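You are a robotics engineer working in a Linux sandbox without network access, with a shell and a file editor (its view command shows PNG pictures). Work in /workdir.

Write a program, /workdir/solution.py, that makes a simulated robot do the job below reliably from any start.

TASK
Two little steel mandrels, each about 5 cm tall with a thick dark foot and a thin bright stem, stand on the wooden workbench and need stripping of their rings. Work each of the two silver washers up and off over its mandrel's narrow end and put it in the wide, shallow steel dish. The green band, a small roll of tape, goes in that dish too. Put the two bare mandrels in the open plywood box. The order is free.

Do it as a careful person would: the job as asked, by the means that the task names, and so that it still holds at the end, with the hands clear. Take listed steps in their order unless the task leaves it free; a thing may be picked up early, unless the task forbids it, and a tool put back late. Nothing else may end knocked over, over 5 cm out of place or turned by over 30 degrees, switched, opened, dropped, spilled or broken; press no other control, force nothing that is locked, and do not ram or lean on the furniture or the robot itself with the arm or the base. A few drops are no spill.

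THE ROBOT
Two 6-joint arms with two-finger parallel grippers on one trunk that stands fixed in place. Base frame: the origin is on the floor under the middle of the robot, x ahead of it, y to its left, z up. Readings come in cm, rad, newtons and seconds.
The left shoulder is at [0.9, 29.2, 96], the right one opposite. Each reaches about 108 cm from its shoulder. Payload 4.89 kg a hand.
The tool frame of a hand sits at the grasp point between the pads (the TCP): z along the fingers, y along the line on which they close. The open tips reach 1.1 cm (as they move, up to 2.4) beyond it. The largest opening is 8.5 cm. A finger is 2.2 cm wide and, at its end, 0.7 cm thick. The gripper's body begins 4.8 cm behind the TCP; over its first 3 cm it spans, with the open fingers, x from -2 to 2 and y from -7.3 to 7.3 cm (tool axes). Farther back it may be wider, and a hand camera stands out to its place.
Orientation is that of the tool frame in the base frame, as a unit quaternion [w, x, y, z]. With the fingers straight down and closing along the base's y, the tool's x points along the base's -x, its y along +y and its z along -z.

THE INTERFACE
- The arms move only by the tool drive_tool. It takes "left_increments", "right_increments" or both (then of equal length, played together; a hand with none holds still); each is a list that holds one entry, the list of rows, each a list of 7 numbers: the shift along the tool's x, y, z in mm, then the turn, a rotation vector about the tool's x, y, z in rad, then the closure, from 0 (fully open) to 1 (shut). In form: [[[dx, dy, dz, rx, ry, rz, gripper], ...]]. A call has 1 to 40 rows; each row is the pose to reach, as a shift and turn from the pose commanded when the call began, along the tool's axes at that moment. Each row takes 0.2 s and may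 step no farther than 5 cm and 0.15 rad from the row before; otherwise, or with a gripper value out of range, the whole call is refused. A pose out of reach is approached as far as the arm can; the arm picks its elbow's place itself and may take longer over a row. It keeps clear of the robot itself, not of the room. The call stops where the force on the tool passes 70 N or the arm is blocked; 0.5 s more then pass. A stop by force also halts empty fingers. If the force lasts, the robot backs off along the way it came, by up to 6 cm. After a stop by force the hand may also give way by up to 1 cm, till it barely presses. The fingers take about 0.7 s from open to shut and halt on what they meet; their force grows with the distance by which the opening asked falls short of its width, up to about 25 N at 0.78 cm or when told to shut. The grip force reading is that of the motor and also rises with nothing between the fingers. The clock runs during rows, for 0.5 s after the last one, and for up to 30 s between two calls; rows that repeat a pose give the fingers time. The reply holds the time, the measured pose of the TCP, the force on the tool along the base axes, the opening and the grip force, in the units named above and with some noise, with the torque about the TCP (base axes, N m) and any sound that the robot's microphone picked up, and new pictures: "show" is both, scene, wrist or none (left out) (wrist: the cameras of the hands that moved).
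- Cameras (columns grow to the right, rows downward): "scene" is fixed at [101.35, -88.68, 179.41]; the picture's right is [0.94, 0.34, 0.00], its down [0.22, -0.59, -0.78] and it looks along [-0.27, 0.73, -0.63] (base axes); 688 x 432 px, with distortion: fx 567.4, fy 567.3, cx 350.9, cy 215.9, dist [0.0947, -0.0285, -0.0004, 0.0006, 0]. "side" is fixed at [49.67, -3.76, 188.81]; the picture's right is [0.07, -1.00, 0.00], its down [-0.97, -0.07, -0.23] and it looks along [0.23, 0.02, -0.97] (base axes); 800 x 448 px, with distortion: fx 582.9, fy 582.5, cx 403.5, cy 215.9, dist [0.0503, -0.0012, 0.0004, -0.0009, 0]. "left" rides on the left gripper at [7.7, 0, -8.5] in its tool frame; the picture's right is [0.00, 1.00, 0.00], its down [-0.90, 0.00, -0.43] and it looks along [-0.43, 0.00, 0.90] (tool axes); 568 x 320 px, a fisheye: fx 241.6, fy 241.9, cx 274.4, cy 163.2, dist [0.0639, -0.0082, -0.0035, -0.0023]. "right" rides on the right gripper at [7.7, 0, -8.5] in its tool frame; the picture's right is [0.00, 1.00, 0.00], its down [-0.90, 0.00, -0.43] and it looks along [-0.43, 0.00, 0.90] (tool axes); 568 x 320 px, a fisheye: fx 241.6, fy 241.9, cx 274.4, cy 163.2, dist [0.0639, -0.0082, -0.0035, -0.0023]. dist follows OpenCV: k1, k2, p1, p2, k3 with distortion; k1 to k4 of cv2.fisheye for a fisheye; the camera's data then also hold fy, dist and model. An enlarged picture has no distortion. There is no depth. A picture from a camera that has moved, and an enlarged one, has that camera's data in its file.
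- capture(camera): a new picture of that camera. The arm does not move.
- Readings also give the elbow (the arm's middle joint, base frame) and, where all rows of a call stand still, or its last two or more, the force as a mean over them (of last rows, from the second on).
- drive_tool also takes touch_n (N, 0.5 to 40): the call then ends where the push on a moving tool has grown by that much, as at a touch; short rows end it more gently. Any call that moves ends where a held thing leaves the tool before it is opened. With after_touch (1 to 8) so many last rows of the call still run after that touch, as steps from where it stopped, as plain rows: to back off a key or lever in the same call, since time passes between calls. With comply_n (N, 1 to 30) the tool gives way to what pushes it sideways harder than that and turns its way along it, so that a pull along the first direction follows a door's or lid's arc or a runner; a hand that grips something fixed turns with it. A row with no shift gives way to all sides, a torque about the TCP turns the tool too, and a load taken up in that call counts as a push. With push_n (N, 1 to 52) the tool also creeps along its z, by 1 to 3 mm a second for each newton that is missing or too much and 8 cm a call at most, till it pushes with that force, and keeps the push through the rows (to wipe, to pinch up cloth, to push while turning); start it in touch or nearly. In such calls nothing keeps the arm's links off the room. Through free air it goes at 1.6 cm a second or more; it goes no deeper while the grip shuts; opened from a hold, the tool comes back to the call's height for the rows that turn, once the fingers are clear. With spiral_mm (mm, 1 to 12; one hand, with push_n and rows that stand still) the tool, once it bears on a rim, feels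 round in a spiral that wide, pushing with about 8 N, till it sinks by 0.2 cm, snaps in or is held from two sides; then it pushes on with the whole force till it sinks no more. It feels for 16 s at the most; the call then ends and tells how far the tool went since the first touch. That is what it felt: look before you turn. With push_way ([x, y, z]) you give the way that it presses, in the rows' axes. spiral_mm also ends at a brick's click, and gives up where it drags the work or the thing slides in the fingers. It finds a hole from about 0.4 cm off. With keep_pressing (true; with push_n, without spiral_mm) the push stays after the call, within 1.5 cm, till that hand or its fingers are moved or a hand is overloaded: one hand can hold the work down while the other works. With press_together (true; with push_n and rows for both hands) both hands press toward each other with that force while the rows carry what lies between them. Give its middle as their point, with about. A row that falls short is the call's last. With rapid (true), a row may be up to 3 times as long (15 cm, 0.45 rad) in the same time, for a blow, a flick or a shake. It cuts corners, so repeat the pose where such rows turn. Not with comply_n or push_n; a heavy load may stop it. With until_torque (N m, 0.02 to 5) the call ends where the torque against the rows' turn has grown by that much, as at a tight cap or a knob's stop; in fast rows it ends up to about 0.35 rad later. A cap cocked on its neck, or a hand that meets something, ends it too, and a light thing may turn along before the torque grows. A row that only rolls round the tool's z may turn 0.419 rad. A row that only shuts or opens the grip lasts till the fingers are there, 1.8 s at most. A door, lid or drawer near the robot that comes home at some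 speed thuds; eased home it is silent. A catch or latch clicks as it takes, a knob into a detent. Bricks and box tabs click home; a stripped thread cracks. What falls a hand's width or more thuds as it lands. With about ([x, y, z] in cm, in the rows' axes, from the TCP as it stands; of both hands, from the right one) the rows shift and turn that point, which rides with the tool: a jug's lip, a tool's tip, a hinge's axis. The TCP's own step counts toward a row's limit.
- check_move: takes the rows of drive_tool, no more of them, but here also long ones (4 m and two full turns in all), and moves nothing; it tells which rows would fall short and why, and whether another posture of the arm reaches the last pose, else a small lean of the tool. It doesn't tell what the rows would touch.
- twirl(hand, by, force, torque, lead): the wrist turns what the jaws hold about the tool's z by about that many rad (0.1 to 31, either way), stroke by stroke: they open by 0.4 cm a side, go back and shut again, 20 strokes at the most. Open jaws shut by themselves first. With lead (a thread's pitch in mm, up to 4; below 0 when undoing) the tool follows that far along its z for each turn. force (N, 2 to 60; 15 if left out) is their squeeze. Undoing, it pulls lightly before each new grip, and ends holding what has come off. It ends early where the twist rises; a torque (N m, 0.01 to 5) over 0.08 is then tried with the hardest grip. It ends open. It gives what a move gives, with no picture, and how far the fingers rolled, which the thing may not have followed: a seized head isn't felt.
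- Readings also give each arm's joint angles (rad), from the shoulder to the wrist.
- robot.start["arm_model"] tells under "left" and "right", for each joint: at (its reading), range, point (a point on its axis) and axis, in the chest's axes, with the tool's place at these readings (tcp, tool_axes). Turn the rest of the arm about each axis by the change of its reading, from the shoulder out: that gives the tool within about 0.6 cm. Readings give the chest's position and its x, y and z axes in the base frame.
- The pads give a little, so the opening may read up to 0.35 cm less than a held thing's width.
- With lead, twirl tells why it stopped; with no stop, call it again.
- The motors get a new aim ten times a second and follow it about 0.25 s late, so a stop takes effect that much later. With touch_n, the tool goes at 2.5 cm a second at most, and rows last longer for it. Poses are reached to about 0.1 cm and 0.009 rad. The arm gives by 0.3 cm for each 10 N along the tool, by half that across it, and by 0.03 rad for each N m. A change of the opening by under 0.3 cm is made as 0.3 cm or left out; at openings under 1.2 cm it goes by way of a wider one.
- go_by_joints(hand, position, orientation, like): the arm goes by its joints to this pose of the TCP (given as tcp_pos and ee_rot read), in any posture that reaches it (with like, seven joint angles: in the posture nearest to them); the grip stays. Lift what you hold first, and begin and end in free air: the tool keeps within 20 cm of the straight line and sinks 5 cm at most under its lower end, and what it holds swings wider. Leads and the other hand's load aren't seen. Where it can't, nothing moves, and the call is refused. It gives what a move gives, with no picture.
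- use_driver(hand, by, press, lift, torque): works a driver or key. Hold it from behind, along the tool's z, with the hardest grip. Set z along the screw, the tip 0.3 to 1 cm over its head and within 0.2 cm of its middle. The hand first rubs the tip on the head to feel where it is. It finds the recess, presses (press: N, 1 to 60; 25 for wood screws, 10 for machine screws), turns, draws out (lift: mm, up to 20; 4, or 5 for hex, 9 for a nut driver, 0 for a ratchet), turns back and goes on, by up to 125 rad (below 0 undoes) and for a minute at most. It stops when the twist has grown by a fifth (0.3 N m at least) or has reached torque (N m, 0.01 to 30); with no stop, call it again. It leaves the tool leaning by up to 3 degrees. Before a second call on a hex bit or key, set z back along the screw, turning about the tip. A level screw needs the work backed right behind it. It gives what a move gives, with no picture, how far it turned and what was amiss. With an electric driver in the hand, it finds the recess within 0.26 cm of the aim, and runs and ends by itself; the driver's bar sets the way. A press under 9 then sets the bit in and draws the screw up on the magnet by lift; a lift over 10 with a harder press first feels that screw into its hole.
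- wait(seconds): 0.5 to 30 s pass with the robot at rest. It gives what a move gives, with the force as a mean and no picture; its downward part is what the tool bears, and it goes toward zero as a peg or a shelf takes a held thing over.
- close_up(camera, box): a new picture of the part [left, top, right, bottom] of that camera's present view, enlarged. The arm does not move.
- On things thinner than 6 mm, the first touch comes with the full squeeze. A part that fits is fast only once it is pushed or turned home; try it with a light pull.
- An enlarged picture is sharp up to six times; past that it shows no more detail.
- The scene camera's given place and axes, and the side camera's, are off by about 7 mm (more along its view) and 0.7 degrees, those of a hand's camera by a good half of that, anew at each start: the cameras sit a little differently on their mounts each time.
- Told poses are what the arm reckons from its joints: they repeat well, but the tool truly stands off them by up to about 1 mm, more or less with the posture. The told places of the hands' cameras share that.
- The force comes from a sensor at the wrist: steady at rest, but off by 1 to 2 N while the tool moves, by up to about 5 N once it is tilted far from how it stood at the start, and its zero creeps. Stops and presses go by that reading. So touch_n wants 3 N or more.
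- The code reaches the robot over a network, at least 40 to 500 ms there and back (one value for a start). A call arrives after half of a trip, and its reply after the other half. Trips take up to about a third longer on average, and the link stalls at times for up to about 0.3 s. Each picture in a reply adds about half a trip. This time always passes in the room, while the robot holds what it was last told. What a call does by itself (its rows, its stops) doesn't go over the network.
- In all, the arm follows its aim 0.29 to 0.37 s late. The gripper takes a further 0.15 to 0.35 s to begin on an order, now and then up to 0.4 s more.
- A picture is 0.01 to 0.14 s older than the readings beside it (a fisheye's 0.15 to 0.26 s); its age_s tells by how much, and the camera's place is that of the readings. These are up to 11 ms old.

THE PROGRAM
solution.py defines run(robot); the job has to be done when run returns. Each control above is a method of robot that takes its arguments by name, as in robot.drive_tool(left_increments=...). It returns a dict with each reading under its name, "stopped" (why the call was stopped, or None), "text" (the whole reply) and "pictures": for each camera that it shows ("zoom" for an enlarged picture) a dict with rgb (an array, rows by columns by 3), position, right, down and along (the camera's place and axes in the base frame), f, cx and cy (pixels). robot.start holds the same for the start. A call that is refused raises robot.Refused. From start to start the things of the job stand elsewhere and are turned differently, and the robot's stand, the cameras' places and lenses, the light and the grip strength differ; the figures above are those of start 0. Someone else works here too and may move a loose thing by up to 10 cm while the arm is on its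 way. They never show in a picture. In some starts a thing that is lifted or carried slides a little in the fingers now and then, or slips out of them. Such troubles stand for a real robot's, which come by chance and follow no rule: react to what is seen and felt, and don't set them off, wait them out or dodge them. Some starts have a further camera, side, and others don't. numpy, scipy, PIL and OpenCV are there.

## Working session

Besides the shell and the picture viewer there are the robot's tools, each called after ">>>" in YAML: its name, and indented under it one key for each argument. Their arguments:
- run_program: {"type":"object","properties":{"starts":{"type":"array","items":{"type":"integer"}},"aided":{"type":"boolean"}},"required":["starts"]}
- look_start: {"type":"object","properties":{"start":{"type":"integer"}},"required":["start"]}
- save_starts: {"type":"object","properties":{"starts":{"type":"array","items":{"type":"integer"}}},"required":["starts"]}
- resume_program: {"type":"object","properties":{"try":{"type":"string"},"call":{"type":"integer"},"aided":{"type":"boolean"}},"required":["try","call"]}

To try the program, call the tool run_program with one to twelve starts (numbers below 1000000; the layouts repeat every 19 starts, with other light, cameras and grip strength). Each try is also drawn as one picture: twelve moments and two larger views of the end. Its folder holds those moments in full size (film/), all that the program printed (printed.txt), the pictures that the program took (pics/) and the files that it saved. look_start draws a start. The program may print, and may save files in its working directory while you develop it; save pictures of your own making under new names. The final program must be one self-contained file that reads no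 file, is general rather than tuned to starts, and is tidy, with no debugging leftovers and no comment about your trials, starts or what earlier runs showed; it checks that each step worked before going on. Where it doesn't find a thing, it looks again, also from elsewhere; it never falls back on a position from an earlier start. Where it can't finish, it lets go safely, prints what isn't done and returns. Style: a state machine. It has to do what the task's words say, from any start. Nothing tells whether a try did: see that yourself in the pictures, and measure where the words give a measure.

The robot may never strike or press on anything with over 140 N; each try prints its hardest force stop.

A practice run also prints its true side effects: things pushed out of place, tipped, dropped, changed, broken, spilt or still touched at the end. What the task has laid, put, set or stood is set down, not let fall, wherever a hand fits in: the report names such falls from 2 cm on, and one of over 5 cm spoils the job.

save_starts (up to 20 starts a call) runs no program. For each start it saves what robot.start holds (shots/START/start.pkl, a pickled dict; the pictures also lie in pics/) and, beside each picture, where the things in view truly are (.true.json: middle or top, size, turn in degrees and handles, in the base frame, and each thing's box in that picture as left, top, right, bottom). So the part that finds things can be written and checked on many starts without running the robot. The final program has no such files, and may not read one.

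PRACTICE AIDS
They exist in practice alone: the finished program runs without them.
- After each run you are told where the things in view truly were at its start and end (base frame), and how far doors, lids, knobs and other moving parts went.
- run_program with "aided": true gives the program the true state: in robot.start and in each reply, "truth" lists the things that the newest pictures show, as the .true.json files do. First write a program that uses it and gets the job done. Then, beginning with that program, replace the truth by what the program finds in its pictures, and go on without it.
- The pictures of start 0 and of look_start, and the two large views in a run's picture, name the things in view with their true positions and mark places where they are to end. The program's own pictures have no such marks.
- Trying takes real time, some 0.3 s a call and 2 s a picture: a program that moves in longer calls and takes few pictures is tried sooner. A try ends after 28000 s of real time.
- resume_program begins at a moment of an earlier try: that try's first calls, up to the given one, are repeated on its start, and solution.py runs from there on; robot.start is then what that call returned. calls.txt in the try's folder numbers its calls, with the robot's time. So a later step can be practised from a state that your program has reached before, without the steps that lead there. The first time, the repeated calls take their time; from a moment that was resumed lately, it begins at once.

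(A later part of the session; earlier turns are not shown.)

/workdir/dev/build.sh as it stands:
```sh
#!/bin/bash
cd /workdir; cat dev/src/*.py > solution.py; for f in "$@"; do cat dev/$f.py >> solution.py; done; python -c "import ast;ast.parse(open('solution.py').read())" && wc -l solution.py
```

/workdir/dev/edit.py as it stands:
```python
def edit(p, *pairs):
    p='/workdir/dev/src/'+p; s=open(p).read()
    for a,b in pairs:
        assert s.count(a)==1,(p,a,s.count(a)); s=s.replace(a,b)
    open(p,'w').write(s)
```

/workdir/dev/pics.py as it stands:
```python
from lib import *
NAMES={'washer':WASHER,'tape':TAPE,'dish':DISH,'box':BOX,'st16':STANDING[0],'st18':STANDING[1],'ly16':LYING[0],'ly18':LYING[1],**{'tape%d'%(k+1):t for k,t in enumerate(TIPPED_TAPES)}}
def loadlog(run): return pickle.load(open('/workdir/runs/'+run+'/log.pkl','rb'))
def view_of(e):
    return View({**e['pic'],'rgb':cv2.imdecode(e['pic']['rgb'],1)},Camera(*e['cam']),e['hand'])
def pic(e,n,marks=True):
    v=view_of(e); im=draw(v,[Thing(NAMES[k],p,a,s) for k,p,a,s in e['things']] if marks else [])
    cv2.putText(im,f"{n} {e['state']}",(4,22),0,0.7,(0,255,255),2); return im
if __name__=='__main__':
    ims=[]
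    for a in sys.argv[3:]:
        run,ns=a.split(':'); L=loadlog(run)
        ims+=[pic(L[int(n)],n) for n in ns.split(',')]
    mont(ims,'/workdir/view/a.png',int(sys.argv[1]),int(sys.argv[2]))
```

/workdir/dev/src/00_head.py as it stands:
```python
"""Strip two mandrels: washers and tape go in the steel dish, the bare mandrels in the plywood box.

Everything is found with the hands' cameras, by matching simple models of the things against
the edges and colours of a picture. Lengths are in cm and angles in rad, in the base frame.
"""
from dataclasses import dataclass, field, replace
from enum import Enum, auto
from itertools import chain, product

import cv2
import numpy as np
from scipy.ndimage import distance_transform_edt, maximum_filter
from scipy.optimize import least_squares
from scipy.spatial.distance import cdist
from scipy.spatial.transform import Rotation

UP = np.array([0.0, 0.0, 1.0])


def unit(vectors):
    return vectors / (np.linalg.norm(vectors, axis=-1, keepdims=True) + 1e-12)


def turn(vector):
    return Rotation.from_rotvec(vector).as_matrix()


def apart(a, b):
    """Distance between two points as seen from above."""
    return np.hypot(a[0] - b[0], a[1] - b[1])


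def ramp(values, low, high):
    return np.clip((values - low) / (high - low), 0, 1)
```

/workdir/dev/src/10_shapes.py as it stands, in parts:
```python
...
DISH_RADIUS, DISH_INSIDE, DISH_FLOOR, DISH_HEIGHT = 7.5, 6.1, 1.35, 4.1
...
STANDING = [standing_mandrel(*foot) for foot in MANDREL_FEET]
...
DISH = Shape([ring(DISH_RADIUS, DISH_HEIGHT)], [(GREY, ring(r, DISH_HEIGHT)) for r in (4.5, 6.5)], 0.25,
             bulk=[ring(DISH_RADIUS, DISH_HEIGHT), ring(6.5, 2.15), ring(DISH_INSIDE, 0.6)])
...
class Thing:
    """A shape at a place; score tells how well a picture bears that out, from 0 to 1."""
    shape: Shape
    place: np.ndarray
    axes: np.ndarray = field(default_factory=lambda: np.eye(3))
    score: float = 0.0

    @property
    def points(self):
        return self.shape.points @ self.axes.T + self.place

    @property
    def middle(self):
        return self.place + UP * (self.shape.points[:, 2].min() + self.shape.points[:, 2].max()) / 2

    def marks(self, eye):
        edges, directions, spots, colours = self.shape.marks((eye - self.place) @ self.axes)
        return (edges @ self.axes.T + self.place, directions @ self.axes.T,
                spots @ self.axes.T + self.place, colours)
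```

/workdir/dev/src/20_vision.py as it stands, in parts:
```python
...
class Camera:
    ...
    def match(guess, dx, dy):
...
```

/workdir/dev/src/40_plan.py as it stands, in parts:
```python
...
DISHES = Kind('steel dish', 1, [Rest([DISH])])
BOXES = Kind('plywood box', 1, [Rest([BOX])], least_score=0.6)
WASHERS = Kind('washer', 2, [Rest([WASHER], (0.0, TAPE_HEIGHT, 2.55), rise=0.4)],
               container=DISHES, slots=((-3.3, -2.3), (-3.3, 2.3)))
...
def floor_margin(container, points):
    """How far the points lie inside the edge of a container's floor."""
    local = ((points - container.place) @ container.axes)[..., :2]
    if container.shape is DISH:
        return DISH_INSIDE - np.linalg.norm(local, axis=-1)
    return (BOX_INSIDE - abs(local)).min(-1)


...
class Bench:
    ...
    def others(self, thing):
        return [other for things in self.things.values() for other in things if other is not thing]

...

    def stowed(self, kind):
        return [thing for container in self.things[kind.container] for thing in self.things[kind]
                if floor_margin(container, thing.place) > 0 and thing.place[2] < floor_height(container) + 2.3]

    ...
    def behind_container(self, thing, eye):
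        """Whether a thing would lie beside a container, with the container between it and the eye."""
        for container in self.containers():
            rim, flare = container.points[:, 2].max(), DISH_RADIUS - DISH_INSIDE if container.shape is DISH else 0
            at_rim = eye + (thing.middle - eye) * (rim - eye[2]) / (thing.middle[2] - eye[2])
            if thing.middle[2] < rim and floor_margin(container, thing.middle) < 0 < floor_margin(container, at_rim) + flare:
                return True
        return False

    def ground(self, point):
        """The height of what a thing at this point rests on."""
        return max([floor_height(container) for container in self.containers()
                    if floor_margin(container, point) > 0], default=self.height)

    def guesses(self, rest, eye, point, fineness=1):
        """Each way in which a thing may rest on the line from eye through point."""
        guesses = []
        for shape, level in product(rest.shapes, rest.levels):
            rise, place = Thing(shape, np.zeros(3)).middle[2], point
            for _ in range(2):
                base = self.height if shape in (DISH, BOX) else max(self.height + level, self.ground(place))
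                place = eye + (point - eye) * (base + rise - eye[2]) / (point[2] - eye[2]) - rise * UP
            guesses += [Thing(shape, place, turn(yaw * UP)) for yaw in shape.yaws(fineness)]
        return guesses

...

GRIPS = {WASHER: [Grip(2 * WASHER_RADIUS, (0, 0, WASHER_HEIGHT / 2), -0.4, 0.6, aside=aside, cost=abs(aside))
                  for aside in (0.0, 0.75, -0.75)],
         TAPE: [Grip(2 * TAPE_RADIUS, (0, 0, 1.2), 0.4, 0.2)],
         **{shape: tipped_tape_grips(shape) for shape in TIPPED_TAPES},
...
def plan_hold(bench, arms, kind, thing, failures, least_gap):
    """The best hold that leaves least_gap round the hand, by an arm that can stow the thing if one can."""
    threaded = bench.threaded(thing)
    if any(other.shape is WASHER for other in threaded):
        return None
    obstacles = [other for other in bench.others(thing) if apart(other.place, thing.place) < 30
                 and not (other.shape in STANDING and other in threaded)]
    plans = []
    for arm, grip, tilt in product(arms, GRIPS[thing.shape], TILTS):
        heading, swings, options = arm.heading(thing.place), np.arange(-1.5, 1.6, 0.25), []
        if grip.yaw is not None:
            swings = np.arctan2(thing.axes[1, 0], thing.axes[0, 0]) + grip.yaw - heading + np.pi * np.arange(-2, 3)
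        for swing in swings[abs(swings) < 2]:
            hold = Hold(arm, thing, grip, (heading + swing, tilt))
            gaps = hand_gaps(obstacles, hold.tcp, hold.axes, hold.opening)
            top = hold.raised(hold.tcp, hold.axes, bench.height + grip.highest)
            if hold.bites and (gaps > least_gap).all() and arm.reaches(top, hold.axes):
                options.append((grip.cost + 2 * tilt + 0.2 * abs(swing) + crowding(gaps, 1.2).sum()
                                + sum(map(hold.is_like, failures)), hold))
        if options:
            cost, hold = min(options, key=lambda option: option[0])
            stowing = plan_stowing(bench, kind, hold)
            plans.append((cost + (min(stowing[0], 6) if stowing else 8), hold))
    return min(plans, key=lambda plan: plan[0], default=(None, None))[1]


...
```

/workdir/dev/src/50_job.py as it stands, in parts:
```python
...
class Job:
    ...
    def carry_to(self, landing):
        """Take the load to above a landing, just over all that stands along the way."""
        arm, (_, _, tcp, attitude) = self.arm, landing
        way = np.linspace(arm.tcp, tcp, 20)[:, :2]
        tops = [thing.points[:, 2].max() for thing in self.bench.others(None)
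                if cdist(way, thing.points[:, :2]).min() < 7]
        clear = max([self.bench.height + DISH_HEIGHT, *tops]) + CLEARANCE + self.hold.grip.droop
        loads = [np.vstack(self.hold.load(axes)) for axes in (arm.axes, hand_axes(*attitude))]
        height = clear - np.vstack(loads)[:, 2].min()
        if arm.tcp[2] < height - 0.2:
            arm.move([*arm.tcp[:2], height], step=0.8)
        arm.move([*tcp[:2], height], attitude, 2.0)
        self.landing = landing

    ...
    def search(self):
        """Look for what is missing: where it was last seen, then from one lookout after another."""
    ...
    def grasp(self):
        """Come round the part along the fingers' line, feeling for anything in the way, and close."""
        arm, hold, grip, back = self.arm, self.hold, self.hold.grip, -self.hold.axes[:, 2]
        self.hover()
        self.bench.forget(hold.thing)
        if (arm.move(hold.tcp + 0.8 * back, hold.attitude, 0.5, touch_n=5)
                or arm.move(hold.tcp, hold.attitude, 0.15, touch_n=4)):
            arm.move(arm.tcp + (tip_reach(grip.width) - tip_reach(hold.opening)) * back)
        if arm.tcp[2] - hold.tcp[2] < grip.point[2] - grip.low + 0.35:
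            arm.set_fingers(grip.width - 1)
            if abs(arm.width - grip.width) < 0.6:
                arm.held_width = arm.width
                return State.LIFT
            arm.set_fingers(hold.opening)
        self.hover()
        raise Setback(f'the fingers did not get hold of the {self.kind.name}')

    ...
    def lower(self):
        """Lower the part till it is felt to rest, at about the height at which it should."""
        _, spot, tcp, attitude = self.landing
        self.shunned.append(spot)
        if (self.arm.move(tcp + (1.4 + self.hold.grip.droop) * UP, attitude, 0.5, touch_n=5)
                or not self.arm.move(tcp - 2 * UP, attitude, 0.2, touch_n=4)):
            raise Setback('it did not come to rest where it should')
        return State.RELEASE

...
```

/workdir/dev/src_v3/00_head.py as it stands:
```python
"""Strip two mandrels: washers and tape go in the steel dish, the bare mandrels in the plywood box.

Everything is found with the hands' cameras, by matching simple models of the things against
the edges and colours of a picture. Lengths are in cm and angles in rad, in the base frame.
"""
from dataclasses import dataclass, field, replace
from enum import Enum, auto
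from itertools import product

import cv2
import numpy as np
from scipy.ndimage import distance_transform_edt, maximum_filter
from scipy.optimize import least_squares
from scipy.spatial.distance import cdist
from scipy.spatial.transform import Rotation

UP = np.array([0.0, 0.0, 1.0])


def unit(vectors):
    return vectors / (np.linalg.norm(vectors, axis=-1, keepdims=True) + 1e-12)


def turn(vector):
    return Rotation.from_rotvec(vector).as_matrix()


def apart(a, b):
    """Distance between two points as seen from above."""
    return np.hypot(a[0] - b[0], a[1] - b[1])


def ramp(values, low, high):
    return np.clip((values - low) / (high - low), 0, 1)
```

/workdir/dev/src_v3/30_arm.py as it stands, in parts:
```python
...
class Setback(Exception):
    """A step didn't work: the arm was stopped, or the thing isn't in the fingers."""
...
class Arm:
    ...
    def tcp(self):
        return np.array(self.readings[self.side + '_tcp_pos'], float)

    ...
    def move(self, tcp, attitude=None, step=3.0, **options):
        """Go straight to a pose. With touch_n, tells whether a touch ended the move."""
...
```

>>> run_program:
  starts: [100,101,102,103,104,105,106,107,108,109,110,111]
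  aided: true

```text
start 100: the program ran to its end; ended at 315 s after 127 calls; force stops 0; side effects: none; picture: runs/013_start100/film.png
truly, at the start (base frame, cm): washer middle [72.0, -3.0, 90.9], turned 180.0 degrees; steel parts dish middle [84.0, -3.1, 90.1], turned 94.0 degrees; washer middle [72.0, -19.0, 90.5], turned 180.0 degrees; insulating tape middle [71.2, -3.5, 88.9], turned 180.0 degrees; 18 mm dowel bit middle [71.9, -3.1, 90.5], turned 180.0 degrees; plywood box middle [85.5, 21.8, 91.1], turned 15.0 degrees; 16 mm dowel bit middle [72.0, -19.0, 90.2], turned 180.0 degrees; oil brush middle [65.0, -43.0, 88.8], turned -84.0 degrees
truly, at the end (base frame, cm): washer middle [81.5, -6.3, 89.5], turned -144.0 degrees; steel parts dish middle [84.0, -3.1, 90.1], turned 94.0 degrees; washer middle [79.9, -2.0, 89.5], turned 150.0 degrees; insulating tape middle [85.5, -2.6, 90.3], turned 178.0 degrees; 18 mm dowel bit middle [84.5, 23.7, 91.0], turned -165.0 degrees; plywood box middle [85.5, 21.8, 91.1], turned 15.0 degrees; 16 mm dowel bit middle [84.0, 18.6, 90.7], turned -143.0 degrees; vice jaw middle [58.5, 52.0, 95.0], slid to -0.0 (shut 0.0, open 8.0); vice screw bar middle [51.0, 52.0, 92.6], turned to -0.0 degrees (shut 0.0, open 200.0); oil brush middle [65.0, -43.0, 88.8], turned -84.0 degrees; oil dish middle [84.0, -43.0, 90.3], turned 180.0 degrees
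truly, parts that move: vice jaw slides from 0 (shut) to 80 (open) mm: -0 at the start, -0 to -0 on the way, -0 at the end; vice screw bar turns from 0 (shut) to 200 (open) degrees: -0 at the start, -0 to -0 on the way, -0 at the end
['search', 'lower/mandrel: the thing slipped out of the fingers', 'search'] Done: the washers and the tape are in the dish, and the mand

start 101: the program ran to its end; ended at 323 s after 140 calls; force stops 0; side effects: none; picture: runs/013_start101/film.png
truly, at the start (base frame, cm): washer middle [72.0, -3.0, 90.9], turned 180.0 degrees; steel parts dish middle [84.2, -6.5, 90.1], turned -175.0 degrees; washer middle [72.0, -19.0, 90.5], turned 180.0 degrees; insulating tape middle [71.2, -3.5, 88.9], turned 180.0 degrees; 18 mm dowel bit middle [71.9, -3.1, 90.5], turned 180.0 degrees; plywood box middle [78.3, 25.4, 91.1], turned -30.0 degrees; 16 mm dowel bit middle [72.0, -19.0, 90.2], turned 180.0 degrees
truly, at the end (base frame, cm): washer middle [81.5, -9.6, 89.5], turned -151.0 degrees; steel parts dish middle [84.2, -6.5, 90.1], turned -175.0 degrees; washer middle [80.3, -5.3, 89.5], turned 155.0 degrees; insulating tape middle [85.7, -6.1, 90.3], turned 176.0 degrees; 18 mm dowel bit middle [76.6, 27.8, 91.0], turned -157.0 degrees; plywood box middle [78.3, 25.4, 91.1], turned -30.0 degrees; 16 mm dowel bit middle [76.4, 22.8, 90.7], turned -176.0 degrees; vice jaw middle [58.5, 52.0, 95.0], slid to -0.0 (shut 0.0, open 8.0); vice screw bar middle [51.0, 52.0, 92.6], turned to -0.0 degrees (shut 0.0, open 200.0); oil brush middle [65.0, -43.0, 88.8], turned -84.0 degrees; oil dish middle [84.0, -43.0, 90.3], turned 180.0 degrees
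truly, parts that move: vice jaw slides from 0 (shut) to 80 (open) mm: -0 at the start, -0 to -0 on the way, -0 at the end; vice screw bar turns from 0 (shut) to 200 (open) degrees: -0 at the start, -0 to -0 on the way, -0 at the end
['search', 'search'] Done: the washers and the tape are in the dish, and the mand

start 102: the program ran to its end; ended at 314 s after 138 calls; force stops 0; side effects: none; picture: runs/013_start102/film.png
truly, at the start (base frame, cm): washer middle [72.0, -3.0, 90.9], turned 180.0 degrees; steel parts dish middle [83.7, -4.2, 90.1], turned 2.0 degrees; washer middle [72.0, -19.0, 90.5], turned 180.0 degrees; insulating tape middle [71.2, -3.5, 88.9], turned 180.0 degrees; 18 mm dowel bit middle [71.9, -3.0, 90.5], turned 180.0 degrees; plywood box middle [101.1, 25.1, 91.1], turned -135.0 degrees; 16 mm dowel bit middle [72.0, -19.0, 90.2], turned -180.0 degrees; vice jaw middle [58.5, 52.0, 95.0], slid to -0.0 (shut 0.0, open 8.0); oil brush middle [65.0, -43.0, 88.8], turned -84.0 degrees; vice screw bar middle [51.0, 52.0, 92.6], turned to -0.0 degrees (shut 0.0, open 200.0)
truly, at the end (base frame, cm): washer middle [80.8, -7.3, 89.5], turned -145.0 degrees; steel parts dish middle [83.7, -4.2, 90.1], turned 2.0 degrees; washer middle [79.5, -3.0, 89.5], turned 151.0 degrees; insulating tape middle [84.9, -3.6, 90.3], turned 178.0 degrees; 18 mm dowel bit middle [99.4, 27.3, 91.0], turned -156.0 degrees; plywood box middle [101.1, 25.1, 91.1], turned -135.0 degrees; 16 mm dowel bit middle [99.1, 22.3, 90.7], turned -149.0 degrees; vice jaw middle [58.5, 52.0, 95.0], slid to -0.0 (shut 0.0, open 8.0); vice screw bar middle [51.0, 52.0, 92.6], turned to -0.0 degrees (shut 0.0, open 200.0); oil brush middle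 [65.0, -43.0, 88.8], turned -84.0 degrees; oil dish middle [84.0, -43.0, 90.3], turned 180.0 degrees
truly, parts that move: vice jaw slides from 0 (shut) to 80 (open) mm: -0 at the start, -0 to -0 on the way, -0 at the end; vice screw bar turns from 0 (shut) to 200 (open) degrees: -0 at the start, -0 to -0 on the way, -0 at the end
['search', 'search'] Done: the washers and the tape are in the dish, and the mand

start 103: the program ran to its end; ended at 323 s after 156 calls; force stops 0; side effects: none; picture: runs/013_start103/film.png
truly, at the start (base frame, cm): washer middle [72.0, -8.0, 90.9], turned 180.0 degrees; steel parts dish middle [87.6, -11.5, 90.1], turned -175.0 degrees; washer middle [72.0, -24.0, 90.5], turned 180.0 degrees; insulating tape middle [71.2, -8.5, 88.9], turned 180.0 degrees; 18 mm dowel bit middle [71.9, -8.1, 90.5], turned 180.0 degrees; plywood box middle [101.8, 16.1, 91.1], turned 120.0 degrees; 16 mm dowel bit middle [72.0, -24.0, 90.2], turned 180.0 degrees; vice screw bar middle [51.0, 47.0, 92.6], turned to -0.0 degrees (shut 0.0, open 200.0); vice jaw middle [58.5, 47.0, 95.0], slid to -0.0 (shut 0.0, open 8.0)
truly, at the end (base frame, cm): washer middle [84.6, -14.4, 89.5], turned -152.0 degrees; steel parts dish middle [87.6, -11.5, 90.1], turned -175.0 degrees; washer middle [83.6, -10.0, 89.5], turned 152.0 degrees; insulating tape middle [89.1, -11.1, 90.3], turned 176.0 degrees; 18 mm dowel bit middle [100.9, 18.4, 89.4], turned 49.0 degrees; plywood box middle [101.8, 16.1, 91.1], turned 120.0 degrees; 16 mm dowel bit middle [99.5, 13.5, 90.7], turned -152.0 degrees; vice jaw middle [58.5, 47.0, 95.0], slid to -0.0 (shut 0.0, open 8.0); vice screw bar middle [51.0, 47.0, 92.6], turned to -0.0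 degrees (shut 0.0, open 200.0); oil brush middle [65.0, -48.0, 88.8], turned -84.0 degrees; oil dish middle [84.0, -48.0, 90.3], turned 180.0 degrees
truly, parts that move: vice screw bar turns from 0 (shut) to 200 (open) degrees: -0 at the start, -0 to -0 on the way, -0 at the end; vice jaw slides from 0 (shut) to 80 (open) mm: -0 at the start, -0 to -0 on the way, -0 at the end
['search', 'search', 'carry/mandrel: the thing slipped out of the fingers', 'search'] Done: the washers and the tape are in the dish, and the mand

start 104: the program ran to its end; ended at 271 s after 131 calls; force stops 0; side effects: none; picture: runs/013_start104/film.png
truly, at the start (base frame, cm): washer middle [72.0, -8.0, 90.9], turned 180.0 degrees; steel parts dish middle [87.7, -10.8, 90.1], turned -7.0 degrees; washer middle [72.0, -24.0, 90.5], turned 180.0 degrees; insulating tape middle [71.2, -8.5, 88.9], turned 180.0 degrees; 18 mm dowel bit middle [71.9, -8.1, 90.5], turned 180.0 degrees; plywood box middle [87.2, 19.9, 91.1], turned -41.0 degrees; 16 mm dowel bit middle [72.0, -24.0, 90.2], turned 180.0 degrees; vice jaw middle [58.5, 47.0, 95.0], slid to -0.0 (shut 0.0, open 8.0); vice screw bar middle [51.0, 47.0, 92.6], turned to -0.0 degrees (shut 0.0, open 200.0)
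truly, at the end (base frame, cm): washer middle [84.8, -13.6, 89.5], turned -152.0 degrees; steel parts dish middle [87.7, -10.8, 90.1], turned -7.0 degrees; washer middle [83.9, -9.3, 89.5], turned 145.0 degrees; insulating tape middle [89.2, -10.4, 90.3], turned 177.0 degrees; 18 mm dowel bit middle [85.6, 22.5, 91.0], turned -157.0 degrees; plywood box middle [87.2, 19.9, 91.1], turned -41.0 degrees; 16 mm dowel bit middle [85.2, 17.7, 90.7], turned -116.0 degrees; vice jaw middle [58.5, 47.0, 95.0], slid to -0.0 (shut 0.0, open 8.0); vice screw bar middle [51.0, 47.0, 92.6], turned to -0.0 degrees (shut 0.0, open 200.0); oil brush middle [65.0, -48.0, 88.8], turned -84.0 degrees; oil dish middle [84.0, -48.0, 90.3], turned 180.0 degrees
truly, parts that move: vice jaw slides from 0 (shut) to 80 (open) mm: -0 at the start, -0 to -0 on the way, -0 at the end; vice screw bar turns from 0 (shut) to 200 (open) degrees: -0 at the start, -0 to -0 on the way, -0 at the end
['search'] Done: the washers and the tape are in the dish, and the mand

start 105: the program ran to its end; ended at 284 s after 135 calls; force stops 0; side effects: none; picture: runs/013_start105/film.png
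truly, at the start (base frame, cm): washer middle [77.0, -3.0, 90.9], turned 180.0 degrees; steel parts dish middle [90.9, -7.5, 90.1], turned -103.0 degrees; washer middle [77.0, -19.0, 90.5], turned 180.0 degrees; insulating tape middle [76.2, -3.5, 88.9], turned 180.0 degrees; 18 mm dowel bit middle [76.9, -3.1, 90.5], turned 180.0 degrees; plywood box middle [95.5, 25.3, 91.1], turned 72.0 degrees; 16 mm dowel bit middle [77.0, -19.0, 90.2], turned 180.0 degrees; oil brush middle [70.0, -43.0, 88.8], turned -84.0 degrees; vice jaw middle [63.5, 52.0, 95.0], slid to -0.0 (shut 0.0, open 8.0); vice screw bar middle [56.0, 52.0, 92.6], turned to -0.0 degrees (shut 0.0, open 200.0)
truly, at the end (base frame, cm): washer middle [87.9, -10.5, 89.5], turned -153.0 degrees; steel parts dish middle [90.9, -7.5, 90.1], turned -103.0 degrees; washer middle [86.9, -6.2, 89.5], turned 145.0 degrees; insulating tape middle [92.4, -7.2, 90.3], turned 175.0 degrees; 18 mm dowel bit middle [93.7, 26.9, 91.0], turned -165.0 degrees; plywood box middle [95.5, 25.3, 91.1], turned 72.0 degrees; 16 mm dowel bit middle [93.5, 22.0, 90.7], turned -151.0 degrees; vice jaw middle [63.5, 52.0, 95.0], slid to -0.0 (shut 0.0, open 8.0); vice screw bar middle [56.0, 52.0, 92.6], turned to -0.0 degrees (shut 0.0, open 200.0); oil brush middle [70.0, -43.0, 88.8], turned -84.0 degrees
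truly, parts that move: vice jaw slides from 0 (shut) to 80 (open) mm: -0 at the start, -0 to -0 on the way, -0 at the end; vice screw bar turns from 0 (shut) to 200 (open) degrees: -0 at the start, -0 to -0 on the way, -0 at the end
['search'] Done: the washers and the tape are in the dish, and the mand

start 106: the program ran to its end; ended at 261 s after 129 calls; force stops 0; side effects: none; picture: runs/013_start106/film.png
truly, at the start (base frame, cm): washer middle [77.0, -3.0, 90.9], turned 180.0 degrees; steel parts dish middle [90.0, -7.1, 90.1], turned -13.0 degrees; washer middle [77.0, -19.0, 90.5], turned 180.0 degrees; insulating tape middle [76.2, -3.5, 88.9], turned 180.0 degrees; 18 mm dowel bit middle [76.9, -3.1, 90.5], turned 180.0 degrees; plywood box middle [84.4, 20.6, 91.1], turned 34.0 degrees; 16 mm dowel bit middle [77.0, -19.0, 90.2], turned 180.0 degrees; vice screw bar middle [56.0, 52.0, 92.6], turned to -0.0 degrees (shut 0.0, open 200.0); vice jaw middle [63.5, 52.0, 95.0], slid to -0.0 (shut 0.0, open 8.0); oil brush middle [70.0, -43.0, 88.8], turned -84.0 degrees
truly, at the end (base frame, cm): washer middle [87.3, -10.1, 89.5], turned -151.0 degrees; steel parts dish middle [90.0, -7.1, 90.1], turned -13.0 degrees; washer middle [86.2, -5.7, 89.5], turned 151.0 degrees; insulating tape middle [91.4, -6.7, 90.3], turned 177.0 degrees; 18 mm dowel bit middle [83.1, 23.0, 91.0], turned -162.0 degrees; plywood box middle [84.4, 20.6, 91.1], turned 34.0 degrees; 16 mm dowel bit middle [82.6, 18.2, 90.7], turned -154.0 degrees; vice jaw middle [63.5, 52.0, 95.0], slid to -0.0 (shut 0.0, open 8.0); vice screw bar middle [56.0, 52.0, 92.6], turned to -0.0 degrees (shut 0.0, open 200.0); oil brush middle [70.0, -43.0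, 88.8], turned -84.0 degrees
truly, parts that move: vice screw bar turns from 0 (shut) to 200 (open) degrees: -0 at the start, -0 to -0 on the way, -0 at the end; vice jaw slides from 0 (shut) to 80 (open) mm: -0 at the start, -0 to -0 on the way, -0 at the end
['search'] Done: the washers and the tape are in the dish, and the mand

start 107: the program ran to its end; ended at 280 s after 131 calls; force stops 0; side effects: none; picture: runs/013_start107/film.png
truly, at the start (base frame, cm): washer middle [72.0, -3.0, 90.9], turned 180.0 degrees; steel parts dish middle [86.6, -5.5, 90.1], turned -7.0 degrees; washer middle [72.0, -19.0, 90.5], turned 180.0 degrees; insulating tape middle [71.2, -3.5, 88.9], turned 180.0 degrees; 18 mm dowel bit middle [71.9, -3.0, 90.5], turned 180.0 degrees; plywood box middle [67.3, 23.0, 91.1], turned 123.0 degrees; 16 mm dowel bit middle [72.0, -19.0, 90.2], turned -180.0 degrees; vice jaw middle [58.5, 52.0, 95.0], slid to -0.0 (shut 0.0, open 8.0); vice screw bar middle [51.0, 52.0, 92.6], turned to -0.0 degrees (shut 0.0, open 200.0)
truly, at the end (base frame, cm): washer middle [83.9, -8.7, 89.5], turned -152.0 degrees; steel parts dish middle [86.6, -5.5, 90.1], turned -7.0 degrees; washer middle [82.6, -4.3, 89.5], turned 150.0 degrees; insulating tape middle [88.1, -5.0, 90.3], turned 177.0 degrees; 18 mm dowel bit middle [66.4, 24.8, 91.0], turned -159.0 degrees; plywood box middle [67.3, 23.0, 91.1], turned 123.0 degrees; 16 mm dowel bit middle [68.1, 19.3, 90.7], turned -153.0 degrees; vice jaw middle [58.5, 52.0, 95.0], slid to -0.0 (shut 0.0, open 8.0); vice screw bar middle [51.0, 52.0, 92.6], turned to -0.0 degrees (shut 0.0, open 200.0); oil brush middle [65.0, -43.0, 88.8], turned -84.0 degrees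; oil dish middle [84.0, -43.0, 90.3], turned 180.0 degrees
truly, parts that move: vice jaw slides from 0 (shut) to 80 (open) mm: -0 at the start, -0 to -0 on the way, -0 at the end; vice screw bar turns from 0 (shut) to 200 (open) degrees: -0 at the start, -0 to -0 on the way, -0 at the end
['search'] Done: the washers and the tape are in the dish, and the mand

start 108: the program ran to its end; ended at 273 s after 139 calls; force stops 0; side effects: none; picture: runs/013_start108/film.png
truly, at the start (base frame, cm): washer middle [72.0, -3.0, 90.9], turned 180.0 degrees; steel parts dish middle [87.0, -8.0, 90.1], turned 180.0 degrees; washer middle [72.0, -19.0, 90.5], turned 180.0 degrees; insulating tape middle [71.2, -3.5, 88.9], turned 180.0 degrees; 18 mm dowel bit middle [71.9, -3.1, 90.5], turned 180.0 degrees; plywood box middle [75.2, 23.5, 91.1], turned -176.0 degrees; 16 mm dowel bit middle [72.0, -19.0, 90.2], turned 180.0 degrees; oil brush middle [65.0, -43.0, 88.8], turned -84.0 degrees; sanding block middle [86.0, -25.0, 89.5], turned -100.0 degrees; oil dish middle [84.0, -43.0, 90.3], turned 180.0 degrees
truly, at the end (base frame, cm): washer middle [84.2, -11.0, 89.5], turned -153.0 degrees; steel parts dish middle [87.0, -8.0, 90.1], turned 180.0 degrees; washer middle [83.1, -6.8, 89.5], turned 151.0 degrees; insulating tape middle [88.4, -7.6, 90.3], turned 174.0 degrees; 18 mm dowel bit middle [73.7, 25.9, 91.0], turned -158.0 degrees; plywood box middle [75.2, 23.5, 91.1], turned -176.0 degrees; 16 mm dowel bit middle [73.3, 20.9, 90.7], turned -152.0 degrees; vice jaw middle [58.5, 52.0, 95.0], slid to -0.0 (shut 0.0, open 8.0); vice screw bar middle [51.0, 52.0, 92.6], turned to -0.0 degrees (shut 0.0, open 200.0);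 oil brush middle [65.0, -43.0, 88.8], turned -84.0 degrees; oil dish middle [84.0, -43.0, 90.3], turned 180.0 degrees
truly, parts that move: vice jaw slides from 0 (shut) to 80 (open) mm: -0 at the start, -0 to -0 on the way, -0 at the end; vice screw bar turns from 0 (shut) to 200 (open) degrees: -0 at the start, -0 to -0 on the way, -0 at the end
['search', 'search'] Done: the washers and the tape are in the dish, and the mand

start 109: the program ran to its end; ended at 320 s after 151 calls; force stops 0; side effects: none; picture: runs/013_start109/film.png
truly, at the start (base frame, cm): washer middle [72.0, -3.0, 90.9], turned 180.0 degrees; steel parts dish middle [85.4, 1.4, 90.1], turned -22.0 degrees; washer middle [72.0, -19.0, 90.5], turned 180.0 degrees; insulating tape middle [71.2, -3.5, 88.9], turned 180.0 degrees; 18 mm dowel bit middle [71.9, -3.1, 90.5], turned 180.0 degrees; plywood box middle [91.5, 28.3, 91.1], turned -51.0 degrees; 16 mm dowel bit middle [72.0, -19.0, 90.2], turned 180.0 degrees
truly, at the end (base frame, cm): washer middle [81.4, 0.3, 89.5], turned -142.0 degrees; steel parts dish middle [85.4, 1.4, 90.1], turned -22.0 degrees; washer middle [83.5, 3.0, 89.5], turned -169.0 degrees; insulating tape middle [87.4, 0.7, 90.3], turned -177.0 degrees; 18 mm dowel bit middle [89.8, 30.8, 91.0], turned -155.0 degrees; plywood box middle [91.5, 28.3, 91.1], turned -51.0 degrees; 16 mm dowel bit middle [89.9, 25.8, 90.7], turned -147.0 degrees; vice jaw middle [58.5, 52.0, 95.0], slid to -0.0 (shut 0.0, open 8.0); vice screw bar middle [51.0, 52.0, 92.6], turned to -0.0 degrees (shut 0.0, open 200.0); oil brush middle [65.0, -43.0, 88.8], turned -84.0 degrees; oil dish middle [84.0, -43.0, 90.3], turned 180.0 degrees
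truly, parts that move: vice jaw slides from 0 (shut) to 80 (open) mm: -0 at the start, -0 to -0 on the way, -0 at the end; vice screw bar turns from 0 (shut) to 200 (open) degrees: -0 at the start, -0 to -0 on the way, -0 at the end
['search', 'search', 'moved? plywood box'] Done: the washers and the tape are in the dish, and the mand

start 110: the program ran to its end; ended at 330 s after 148 calls; force stops 0; side effects: none; picture: runs/013_start110/film.png
truly, at the start (base frame, cm): washer middle [72.0, 2.0, 90.9], turned 180.0 degrees; steel parts dish middle [85.3, 5.0, 90.1], turned 166.0 degrees; washer middle [72.0, -14.0, 90.5], turned 180.0 degrees; insulating tape middle [71.2, 1.5, 88.9], turned 180.0 degrees; 18 mm dowel bit middle [71.9, 2.0, 90.5], turned 180.0 degrees; plywood box middle [88.4, 36.3, 91.1], turned 176.0 degrees; 16 mm dowel bit middle [72.0, -14.0, 90.2], turned -180.0 degrees; vice jaw middle [58.5, 57.0, 95.0], slid to -0.0 (shut 0.0, open 8.0); vice screw bar middle [51.0, 57.0, 92.6], turned to -0.0 degrees (shut 0.0, open 200.0)
truly, at the end (base frame, cm): washer middle [81.4, 3.7, 89.5], turned -143.0 degrees; steel parts dish middle [85.3, 5.0, 90.1], turned 166.0 degrees; washer middle [82.6, 8.1, 89.5], turned 177.0 degrees; insulating tape middle [86.8, 4.4, 90.3], turned -176.0 degrees; 18 mm dowel bit middle [86.5, 38.7, 91.0], turned -152.0 degrees; plywood box middle [88.4, 36.3, 91.1], turned 176.0 degrees; 16 mm dowel bit middle [86.9, 33.7, 90.7], turned -145.0 degrees; vice jaw middle [58.5, 57.0, 95.0], slid to -0.0 (shut 0.0, open 8.0); vice screw bar middle [51.0, 57.0, 92.6], turned to -0.0 degrees (shut 0.0, open 200.0); oil brush middle [65.0, -38.0, 88.8], turned -84.0 degrees;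 oil dish middle [84.0, -38.0, 90.3], turned 180.0 degrees
truly, parts that move: vice jaw slides from 0 (shut) to 80 (open) mm: -0 at the start, -0 to -0 on the way, -0 at the end; vice screw bar turns from 0 (shut) to 200 (open) degrees: -0 at the start, -0 to -0 on the way, -0 at the end
['search', 'search'] Done: the washers and the tape are in the dish, and the mand

start 111: the program ran to its end; ended at 325 s after 160 calls; force stops 0; side effects: none; picture: runs/013_start111/film.png
truly, at the start (base frame, cm): washer middle [72.0, -3.0, 90.9], turned 180.0 degrees; steel parts dish middle [87.0, -8.0, 90.1], turned 180.0 degrees; washer middle [72.0, -19.0, 90.5], turned 180.0 degrees; insulating tape middle [71.2, -3.5, 88.9], turned 180.0 degrees; 18 mm dowel bit middle [71.9, -3.0, 90.5], turned 180.0 degrees; plywood box middle [74.8, 11.7, 91.1], turned -5.0 degrees; 16 mm dowel bit middle [72.0, -19.0, 90.2], turned -180.0 degrees; vice jaw middle [58.5, 52.0, 95.0], slid to -0.0 (shut 0.0, open 8.0); vice screw bar middle [51.0, 52.0, 92.6], turned to -0.0 degrees (shut 0.0, open 200.0)
truly, at the end (base frame, cm): washer middle [83.1, -6.8, 89.5], turned 114.0 degrees; steel parts dish middle [87.0, -8.0, 90.1], turned -180.0 degrees; washer middle [83.9, -11.1, 89.5], turned -145.0 degrees; insulating tape middle [88.6, -7.6, 90.3], turned 130.0 degrees; 18 mm dowel bit middle [73.2, 9.4, 91.0], turned 154.0 degrees; plywood box middle [74.8, 11.7, 91.1], turned -5.0 degrees; 16 mm dowel bit middle [72.3, 13.0, 90.7], turned -159.0 degrees; vice jaw middle [58.5, 52.0, 95.0], slid to -0.0 (shut 0.0, open 8.0); vice screw bar middle [51.0, 52.0, 92.6], turned to -0.0 degrees (shut 0.0, open 200.0); oil brush middle [65.0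, -43.0, 88.8], turned -84.0 degrees; oil dish middle [84.0, -43.0, 90.3], turned 180.0 degrees
truly, parts that move: vice jaw slides from 0 (shut) to 80 (open) mm: -0 at the start, -0 to -0 on the way, -0 at the end; vice screw bar turns from 0 (shut) to 200 (open) degrees: -0 at the start, -0 to -0 on the way, -0 at the end
['search', 'search'] Done: the washers and the tape are in the dish, and the mand
```

```bash
cd /workdir; cat > dev/stats.py <<'E'
import re,sys,glob,collections,numpy as np
T=collections.defaultdict(list); F=collections.defaultdict(list); S=[]; B=[]
for d in sys.argv[1:]:
  for f in glob.glob('/workdir/runs/'+d+'/dbg.txt'):
    st=''; r=f.split('/')[-2]
    for l in open(f):
        if re.match('[A-Z_]{4,} ',l): st=l.split()[0]
        m=re.match(r" +pic (\d+) guess \S+ \('(\w+)', \[(.*)\], \S+, (\S+)\) (TRUE|FALSE)(.*)",l)
        if m: (T if m[5]=='TRUE' else F)[m[2]].append((float(m[4]),r,m[1],st,m[3],m[6]))
        m=re.match(r" +stayed (\w+) \w+ pic (\d+) (\w+) (\S+) (\w+)",l)
        if m: S.append((float(m[4]),m[1],m[3],m[5],r,m[2]))
        m=re.match(r" +bench (\S+)",l)
        if m: B.append(round(float(m[1]),2))
for k in sorted(set(T)|set(F)):
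    t=sorted(T[k]); f=sorted(F[k],reverse=True)
    print(k,'true n',len(t),'median %.2f'%np.median([x[0] for x in t] or [0]),'lowest',[x[:4] for x in t[:3]]); print('    false',[x[:5] for x in f[:2]])
print('stayed',sorted(S)[:6]); print('bench',min(B),max(B))
E
python dev/stats.py '013*'
```

```text
box true n 32 median 0.89 lowest [(0.53, '013_start110', '42', 'SEARCH'), (0.63, '013_start104', '10', 'SEARCH'), (0.63, '013_start104', '8', 'SEARCH')]
    false [(0.61, '013_start109', '36', 'SEARCH', '92.34, 26.33, 88.18'), (0.59, '013_start108', '31', 'SEARCH', '73.41, 20.95, 88.11')]
dish true n 29 median 0.74 lowest [(0.23, '013_start105', '7', 'SEARCH'), (0.27, '013_start106', '7', 'SEARCH'), (0.44, '013_start111', '7', 'SEARCH')]
    false [(0.18, '013_start107', '8', 'SEARCH', '51.67, 14.97, 88.35')]
ly18 true n 4 median 0.69 lowest [(0.65, '013_start103', '38', 'SEARCH'), (0.69, '013_start103', '45', 'CHECK'), (0.7, '013_start103', '54', 'INSPECT')]
    false [(0.29, '013_start111', '31', 'SEARCH', '86.34, -14.69, 89.81'), (0.24, '013_start111', '29', 'SEARCH', '57.43, 1.03, 88.46')]
st16 true n 38 median 0.79 lowest [(0.72, '013_start108', '49', 'INSPECT'), (0.74, '013_start111', '62', 'INSPECT'), (0.75, '013_start102', '41', 'APPROACH')]
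    false [(0.27, '013_start103', '35', 'SEARCH', '63.43, -6.33, 88.28'), (0.24, '013_start111', '27', 'SEARCH', '101.24, -38.09, 88.46')]
st18 true n 35 median 0.66 lowest [(0.54, '013_start111', '25', 'SEARCH'), (0.61, '013_start108', '41', 'CHECK'), (0.62, '013_start101', '50', 'INSPECT')]
    false [(0.35, '013_start103', '40', 'APPROACH', '73.49, -9.47, 88.28'), (0.26, '013_start111', '26', 'SEARCH', '82.27, -11.25, 89.81')]
tape true n 48 median 0.90 lowest [(0.77, '013_start106', '11', 'SEARCH'), (0.78, '013_start105', '29', 'APPROACH'), (0.79, '013_start105', '14', 'SEARCH')]
    false []
washer true n 98 median 0.78 lowest [(0.65, '013_start105', '27', 'CHECK'), (0.66, '013_start107', '22', 'CHECK'), (0.67, '013_start102', '24', 'CHECK')]
    false []
stayed [(0.57, 'plywood', 'False', 'FALSE', '013_start109', '42'), (0.66, 'steel', 'True', 'TRUE', '013_start111', '52'), (0.68, 'steel', 'True', 'TRUE', '013_start105', '30'), (0.72, 'plywood', 'True', 'TRUE', '013_start102', '42'), (0.72, 'steel', 'True', 'TRUE', '013_start109', '27'), (0.73, 'steel', 'True', 'TRUE', '013_start106', '26')]
bench 87.92 88.46
```

```bash
cd /workdir; grep -h "'box'" runs/013_start{104,108,109,110}/dbg.txt | cut -c1-105 | head -24; grep -h "'dish'" runs/013_start{105,106,111}/dbg.txt | cut -c1-105; grep -h " bench" runs/013_start111/dbg.txt; cd dev; python pics.py 5 300 013_start105:6,7 013_start106:7 013_start111:7 013_start110:42
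```

```text
      pic 8 guess 0.64 ('box', [86.82, 19.88, 88.1], 2.42, 0.63) TRUE pl [-0.38 -0.02  0.15] tilt 0
      pic 9 guess 0.64 ('box', [86.83, 19.87, 88.1], 2.42, 0.63) TRUE pl [-0.37 -0.03  0.15] tilt 0
      pic 10 guess 0.64 ('box', [86.81, 19.88, 88.1], 2.42, 0.63) TRUE pl [-0.39 -0.02  0.15] tilt 0
      pic 11 guess 0.27 ('box', [90.75, -25.7, 88.1], 3.04, 0.26) FALSE
      pic 41 guess 0.95 ('box', [86.94, 19.95, 88.1], 2.42, 0.96) TRUE pl [-0.26  0.05  0.15] tilt 0
      pic 8 guess 0.62 ('box', [73.58, 20.97, 88.11], 1.6, 0.58) FALSE
      pic 9 guess 0.60 ('box', [73.28, 20.93, 88.11], 1.64, 0.5) FALSE
      pic 10 guess 0.34 ('box', [69.68, 1.7, 88.11], -0.0, 0.31) FALSE
      pic 11 guess 0.39 ('box', [67.92, -0.02, 88.11], 1.57, 0.35) FALSE
      pic 31 guess 0.62 ('box', [73.41, 20.95, 88.11], 1.61, 0.59) FALSE
      pic 32 guess 0.59 ('box', [73.52, 20.71, 88.11], 1.59, 0.56) FALSE
      pic 33 guess 0.38 ('box', [75.59, 6.15, 88.11], 0.09, 0.38) FALSE
      pic 34 guess 0.34 ('box', [69.09, 1.66, 88.11], -0.0, 0.22) FALSE
      pic 36 guess 0.93 ('box', [74.8, 23.31, 88.11], 0.06, 0.91) TRUE pl [-0.4  -0.19  0.16] tilt 0
      pic 48 guess 0.94 ('box', [74.94, 23.54, 88.11], 0.06, 0.93) TRUE pl [-0.26  0.04  0.16] tilt 0
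      pic 8 guess 0.28 ('box', [78.06, 17.22, 88.18], 2.25, 0.27) FALSE
      pic 9 guess 0.30 ('box', [68.05, -1.95, 88.18], 1.57, 0.26) FALSE
      pic 10 guess 0.26 ('box', [68.05, 3.64, 88.18], 1.57, 0.22) FALSE
      pic 11 guess 0.28 ('box', [78.07, 17.22, 88.18], 2.25, 0.27) FALSE
      pic 31 guess 0.29 ('box', [78.05, 17.25, 88.18], 2.25, 0.28) FALSE
      pic 32 guess 0.26 ('box', [68.06, 6.07, 88.18], 1.57, 0.22) FALSE
      pic 33 guess 0.29 ('box', [78.06, 17.23, 88.18], 2.25, 0.28) FALSE
      pic 34 guess 0.26 ('box', [68.05, 4.53, 88.18], 1.57, 0.23) FALSE
      pic 36 guess 0.61 ('box', [92.34, 26.33, 88.18], 2.26, 0.61) FALSE
      pic 7 guess 0.22 ('dish', [90.7, -7.59, 88.08], -0.05, 0.23) TRUE st [-0.2  -0.09  0.33] tilt 0
      pic 16 guess 0.91 ('dish', [90.54, -7.71, 88.08], -0.11, 0.92) TRUE st [-0.36 -0.21  0.33] tilt 0
      pic 48 guess 0.70 ('dish', [90.62, -7.69, 88.08], 0.11, 0.68) TRUE st [-0.28 -0.19  0.33] tilt 0
      pic 7 guess 0.28 ('dish', [89.87, -7.16, 87.92], -0.02, 0.27) TRUE st [-0.13 -0.06  0.17] tilt 0
      pic 13 guess 0.89 ('dish', [89.76, -7.21, 87.92], 0.07, 0.9) TRUE st [-0.24 -0.11  0.17] tilt 0
      pic 44 guess 0.68 ('dish', [89.92, -7.13, 87.92], -0.03, 0.69) TRUE st [-0.08 -0.03  0.17] tilt 0
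      pic 7 guess 0.44 ('dish', [86.55, -8.17, 88.46], 0.12, 0.44) TRUE st [-0.45 -0.17  0.71] tilt 0
      pic 13 guess 0.90 ('dish', [86.44, -8.16, 88.46], -0.14, 0.9) TRUE st [-0.56 -0.16  0.71] tilt 0
      pic 37 guess 0.89 ('dish', [86.68, -8.1, 88.46], 0.06, 0.89) TRUE st [-0.32 -0.1   0.71] tilt 0
      pic 43 guess 0.90 ('dish', [86.64, -8.14, 88.46], -0.14, 0.9) TRUE st [-0.36 -0.14  0.71] tilt 0
      pic 65 guess 0.76 ('dish', [86.63, -8.13, 88.46], -0.12, 0.78) TRUE st [-0.37 -0.13  0.71] tilt 0
  bench 88.46171663415227 [(array([-0.32,  0.16,  0.22]), array([5.16, 0.38, 0.01], dtype=float32)), (array([ 0.36, -0.06, -0.5 ]), array([5.02, 0.45, 0.01], dtype=float32))]
```

View /workdir/view/a.png

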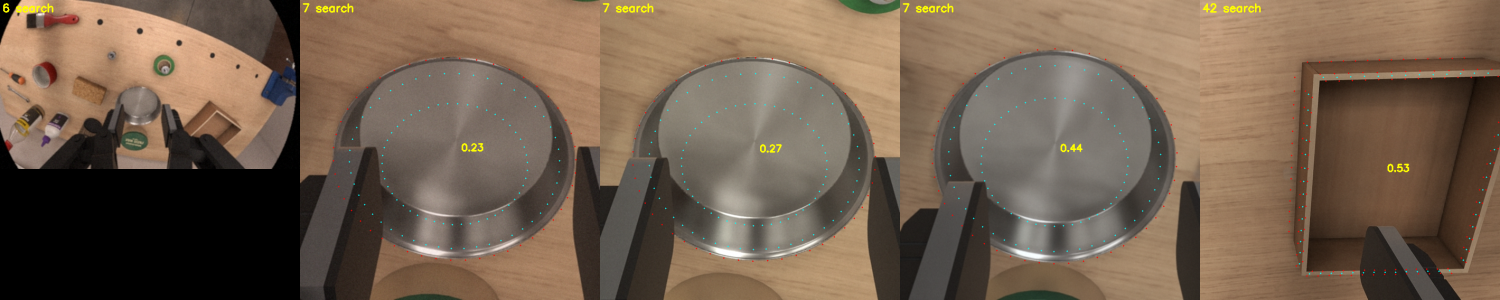

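```bash
cd /workdir; python - <<'E'
import re,glob,numpy as np
for f in sorted(glob.glob('runs/013*/dbg.txt')):
    L=open(f).read().split('\n'); out=[]
    b=float([l for l in L if l.startswith('  bench')][0].split()[1])
    for i,l in enumerate(L):
        if l.startswith('LOWER'):
            land=[x for x in L[:i] if x.startswith('  landing')][-1]
            v=[np.array(x.split(),float) for x in re.findall(r'\[([^\]]*)\]',land)]
            j=i+1
            while L[j+1].startswith('    drive'): j+=1
            t=np.array(re.search(r'\[([^\]]*)\]',L[j])[1].split(),float)
            out.append('%s %.2f(t%.2f)'%(l[6],t[2]-v[1][2]+b-88,v[2][1]))
    print(f[5:17],'%.2f'%(b-88),*out)
E
```

```text
013_start100 0.07 w 0.02(t0.00) w 0.03(t0.00) r -0.03(t0.17) m 0.24(t0.00) m 5.78(t0.17)
013_start101 -0.05 w -0.06(t0.00) w -0.09(t0.00) r -0.03(t0.17) m 0.03(t0.00) m 0.09(t0.17)
013_start102 0.39 w -0.00(t0.00) w -0.01(t0.00) r -0.02(t0.17) m 0.51(t0.35) m 0.52(t0.35)
013_start103 0.28 w 0.05(t0.00) w 0.09(t0.00) r 0.30(t0.17) m 0.31(t0.52) m 0.44(t0.52)
013_start104 0.10 w 0.13(t0.00) w 0.13(t0.00) r -0.02(t0.17) m 0.29(t0.00) m 0.23(t0.35)
013_start105 0.08 w -0.06(t0.17) w -0.04(t0.17) r 0.08(t0.35) m 0.23(t0.17) m 0.19(t0.35)
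013_start106 -0.08 w -0.02(t0.17) w -0.02(t0.17) r -0.08(t0.35) m 0.10(t0.00) m 0.07(t0.35)
013_start107 0.35 w 0.08(t0.00) w 0.08(t0.00) r 0.30(t0.17) m 0.48(t0.00) m 0.53(t0.17)
013_start108 0.11 w 0.05(t0.00) w 0.05(t0.00) r 0.10(t0.17) m 0.30(t0.00) m 0.24(t0.17)
013_start109 0.18 w 0.01(t0.00) w 0.01(t0.17) r -0.34(t0.17) m 0.34(t0.17) m 0.28(t0.17)
013_start110 0.09 w 0.01(t0.00) w 0.02(t0.00) r 0.00(t0.17) m 0.33(t0.00) m 0.23(t0.17)
013_start111 0.46 w 0.02(t0.00) m 0.61(t0.17) w 0.03(t0.00) r 0.26(t0.17) m 0.67(t0.00)
```

```bash
cd /workdir/dev; python - <<'E'
from edit import edit
edit('40_plan.py',
("least_score=0.6)","least_score=0.66)"),
('''    def stowed(self, kind):
''','''    def correct_height(self, error):
        """Trust a touch over the cameras, unless it is too far off to have been the ground."""
        if abs(error) < 0.8:
            self.height += error
            for thing in self.others(None):
                thing.place = thing.place + error * UP

    def stowed(self, kind):
'''),
("WASHER_HEIGHT / 2), -0.4, 0.6, aside","WASHER_HEIGHT / 2), -0.5, 0.6, aside"),
('''                 and not (other.shape in STANDING and other in threaded)]
''','''                 and other.top > thing.place[2] + 0.3 and not (other.shape in STANDING and other in threaded)]
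'''),
('''            rim, flare = container.points[:, 2].max(), DISH_RADIUS - DISH_INSIDE if container.shape is DISH else 0
            at_rim = eye + (thing.middle - eye) * (rim - eye[2]) / (thing.middle[2] - eye[2])
            if thing.middle[2] < rim and floor_margin(container, thing.middle) < 0 < floor_margin(container, at_rim) + flare:
                return True
''','''            flare = DISH_RADIUS - DISH_INSIDE if container.shape is DISH else 0
            over_rim = floor_margin(container, at_height(eye, thing.middle, container.top)) > -flare
            if over_rim and thing.middle[2] < container.top and floor_margin(container, thing.middle) < 0:
                return True
'''),
("place = eye + (point - eye) * (base + rise - eye[2]) / (point[2] - eye[2]) - rise * UP","place = at_height(eye, point, base + rise) - rise * UP"))
edit('00_head.py',
('''def ramp(''','''def at_height(start, through, height):
    """The point at a height on the line through two points."""
    return start + (through - start) * (height - start[2]) / (through[2] - start[2])


def ramp('''))
edit('10_shapes.py',
('''    @property
    def middle(self):
''','''    @property
    def top(self):
        return self.points[:, 2].max()

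    @property
    def middle(self):
'''))
edit('50_job.py',
('''        tops = [thing.points[:, 2].max() for thing in self.bench.others(None)
                if cdist(way, thing.points[:, :2]).min() < 7]
''','''        tops = [thing.top for thing in self.bench.others(None) if cdist(way, thing.points[:, :2]).min() < 7]
'''),
("arm.move(hold.tcp + 0.8 * back,","arm.move(hold.tcp + back,"),
("not self.arm.move(tcp - 2 * UP, attitude, 0.2, touch_n=4)):\n            raise Setback('it did not come to rest where it should')\n",
 "not self.arm.move(tcp - 1.3 * UP, attitude, 0.2, touch_n=4)):\n            raise Setback('it did not come to rest where it should')\n        if self.kind is WASHERS:\n            self.bench.correct_height(self.arm.tcp[2] - tcp[2])\n"))
E
grep -n "Setback\|Refused" src/*.py | cut -c1-150; awk 'length>118{print FILENAME": "FNR": "length}' src/*.py; ./build.sh debug_tail
```

```text
src/30_arm.py:8:class Setback(Exception):
src/30_arm.py:87:            raise Setback('the thing slipped out of the fingers')
src/30_arm.py:103:                raise Setback(stopped or 'the arm fell short')
src/50_job.py:48:            except (Setback, self.arms[0].robot.Refused) as setback:
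src/50_job.py:189:            raise Setback(f'the {self.kind.name} is not where it was seen')
src/50_job.py:210:        raise Setback(f'the fingers did not get hold of the {self.kind.name}')
src/50_job.py:224:            raise Setback(f'the {self.kind.name} is caught')
src/50_job.py:263:            raise Setback('it did not come to rest where it should')
src/50_job.py:318:        except (Setback, arm.robot.Refused) as setback:
src/40_plan.py: 273: 119
1304 solution.py
```

```bash
cd /workdir/dev; python - <<'E'
from edit import edit
edit('40_plan.py',("(0, 0, 1.2), 0.4, 0.2)]","(0, 0, 1.2), 0.4, 0.2, droop=0.5)]"))
E
sed -n 273p src/40_plan.py; ./build.sh debug_tail sc_drop
```

```text
        costs = (0.5 * np.linalg.norm((places - wish)[:, :2], axis=1) + 0.2 * abs(swing) + abs(tilt - hold.attitude[1])
1321 solution.py
```

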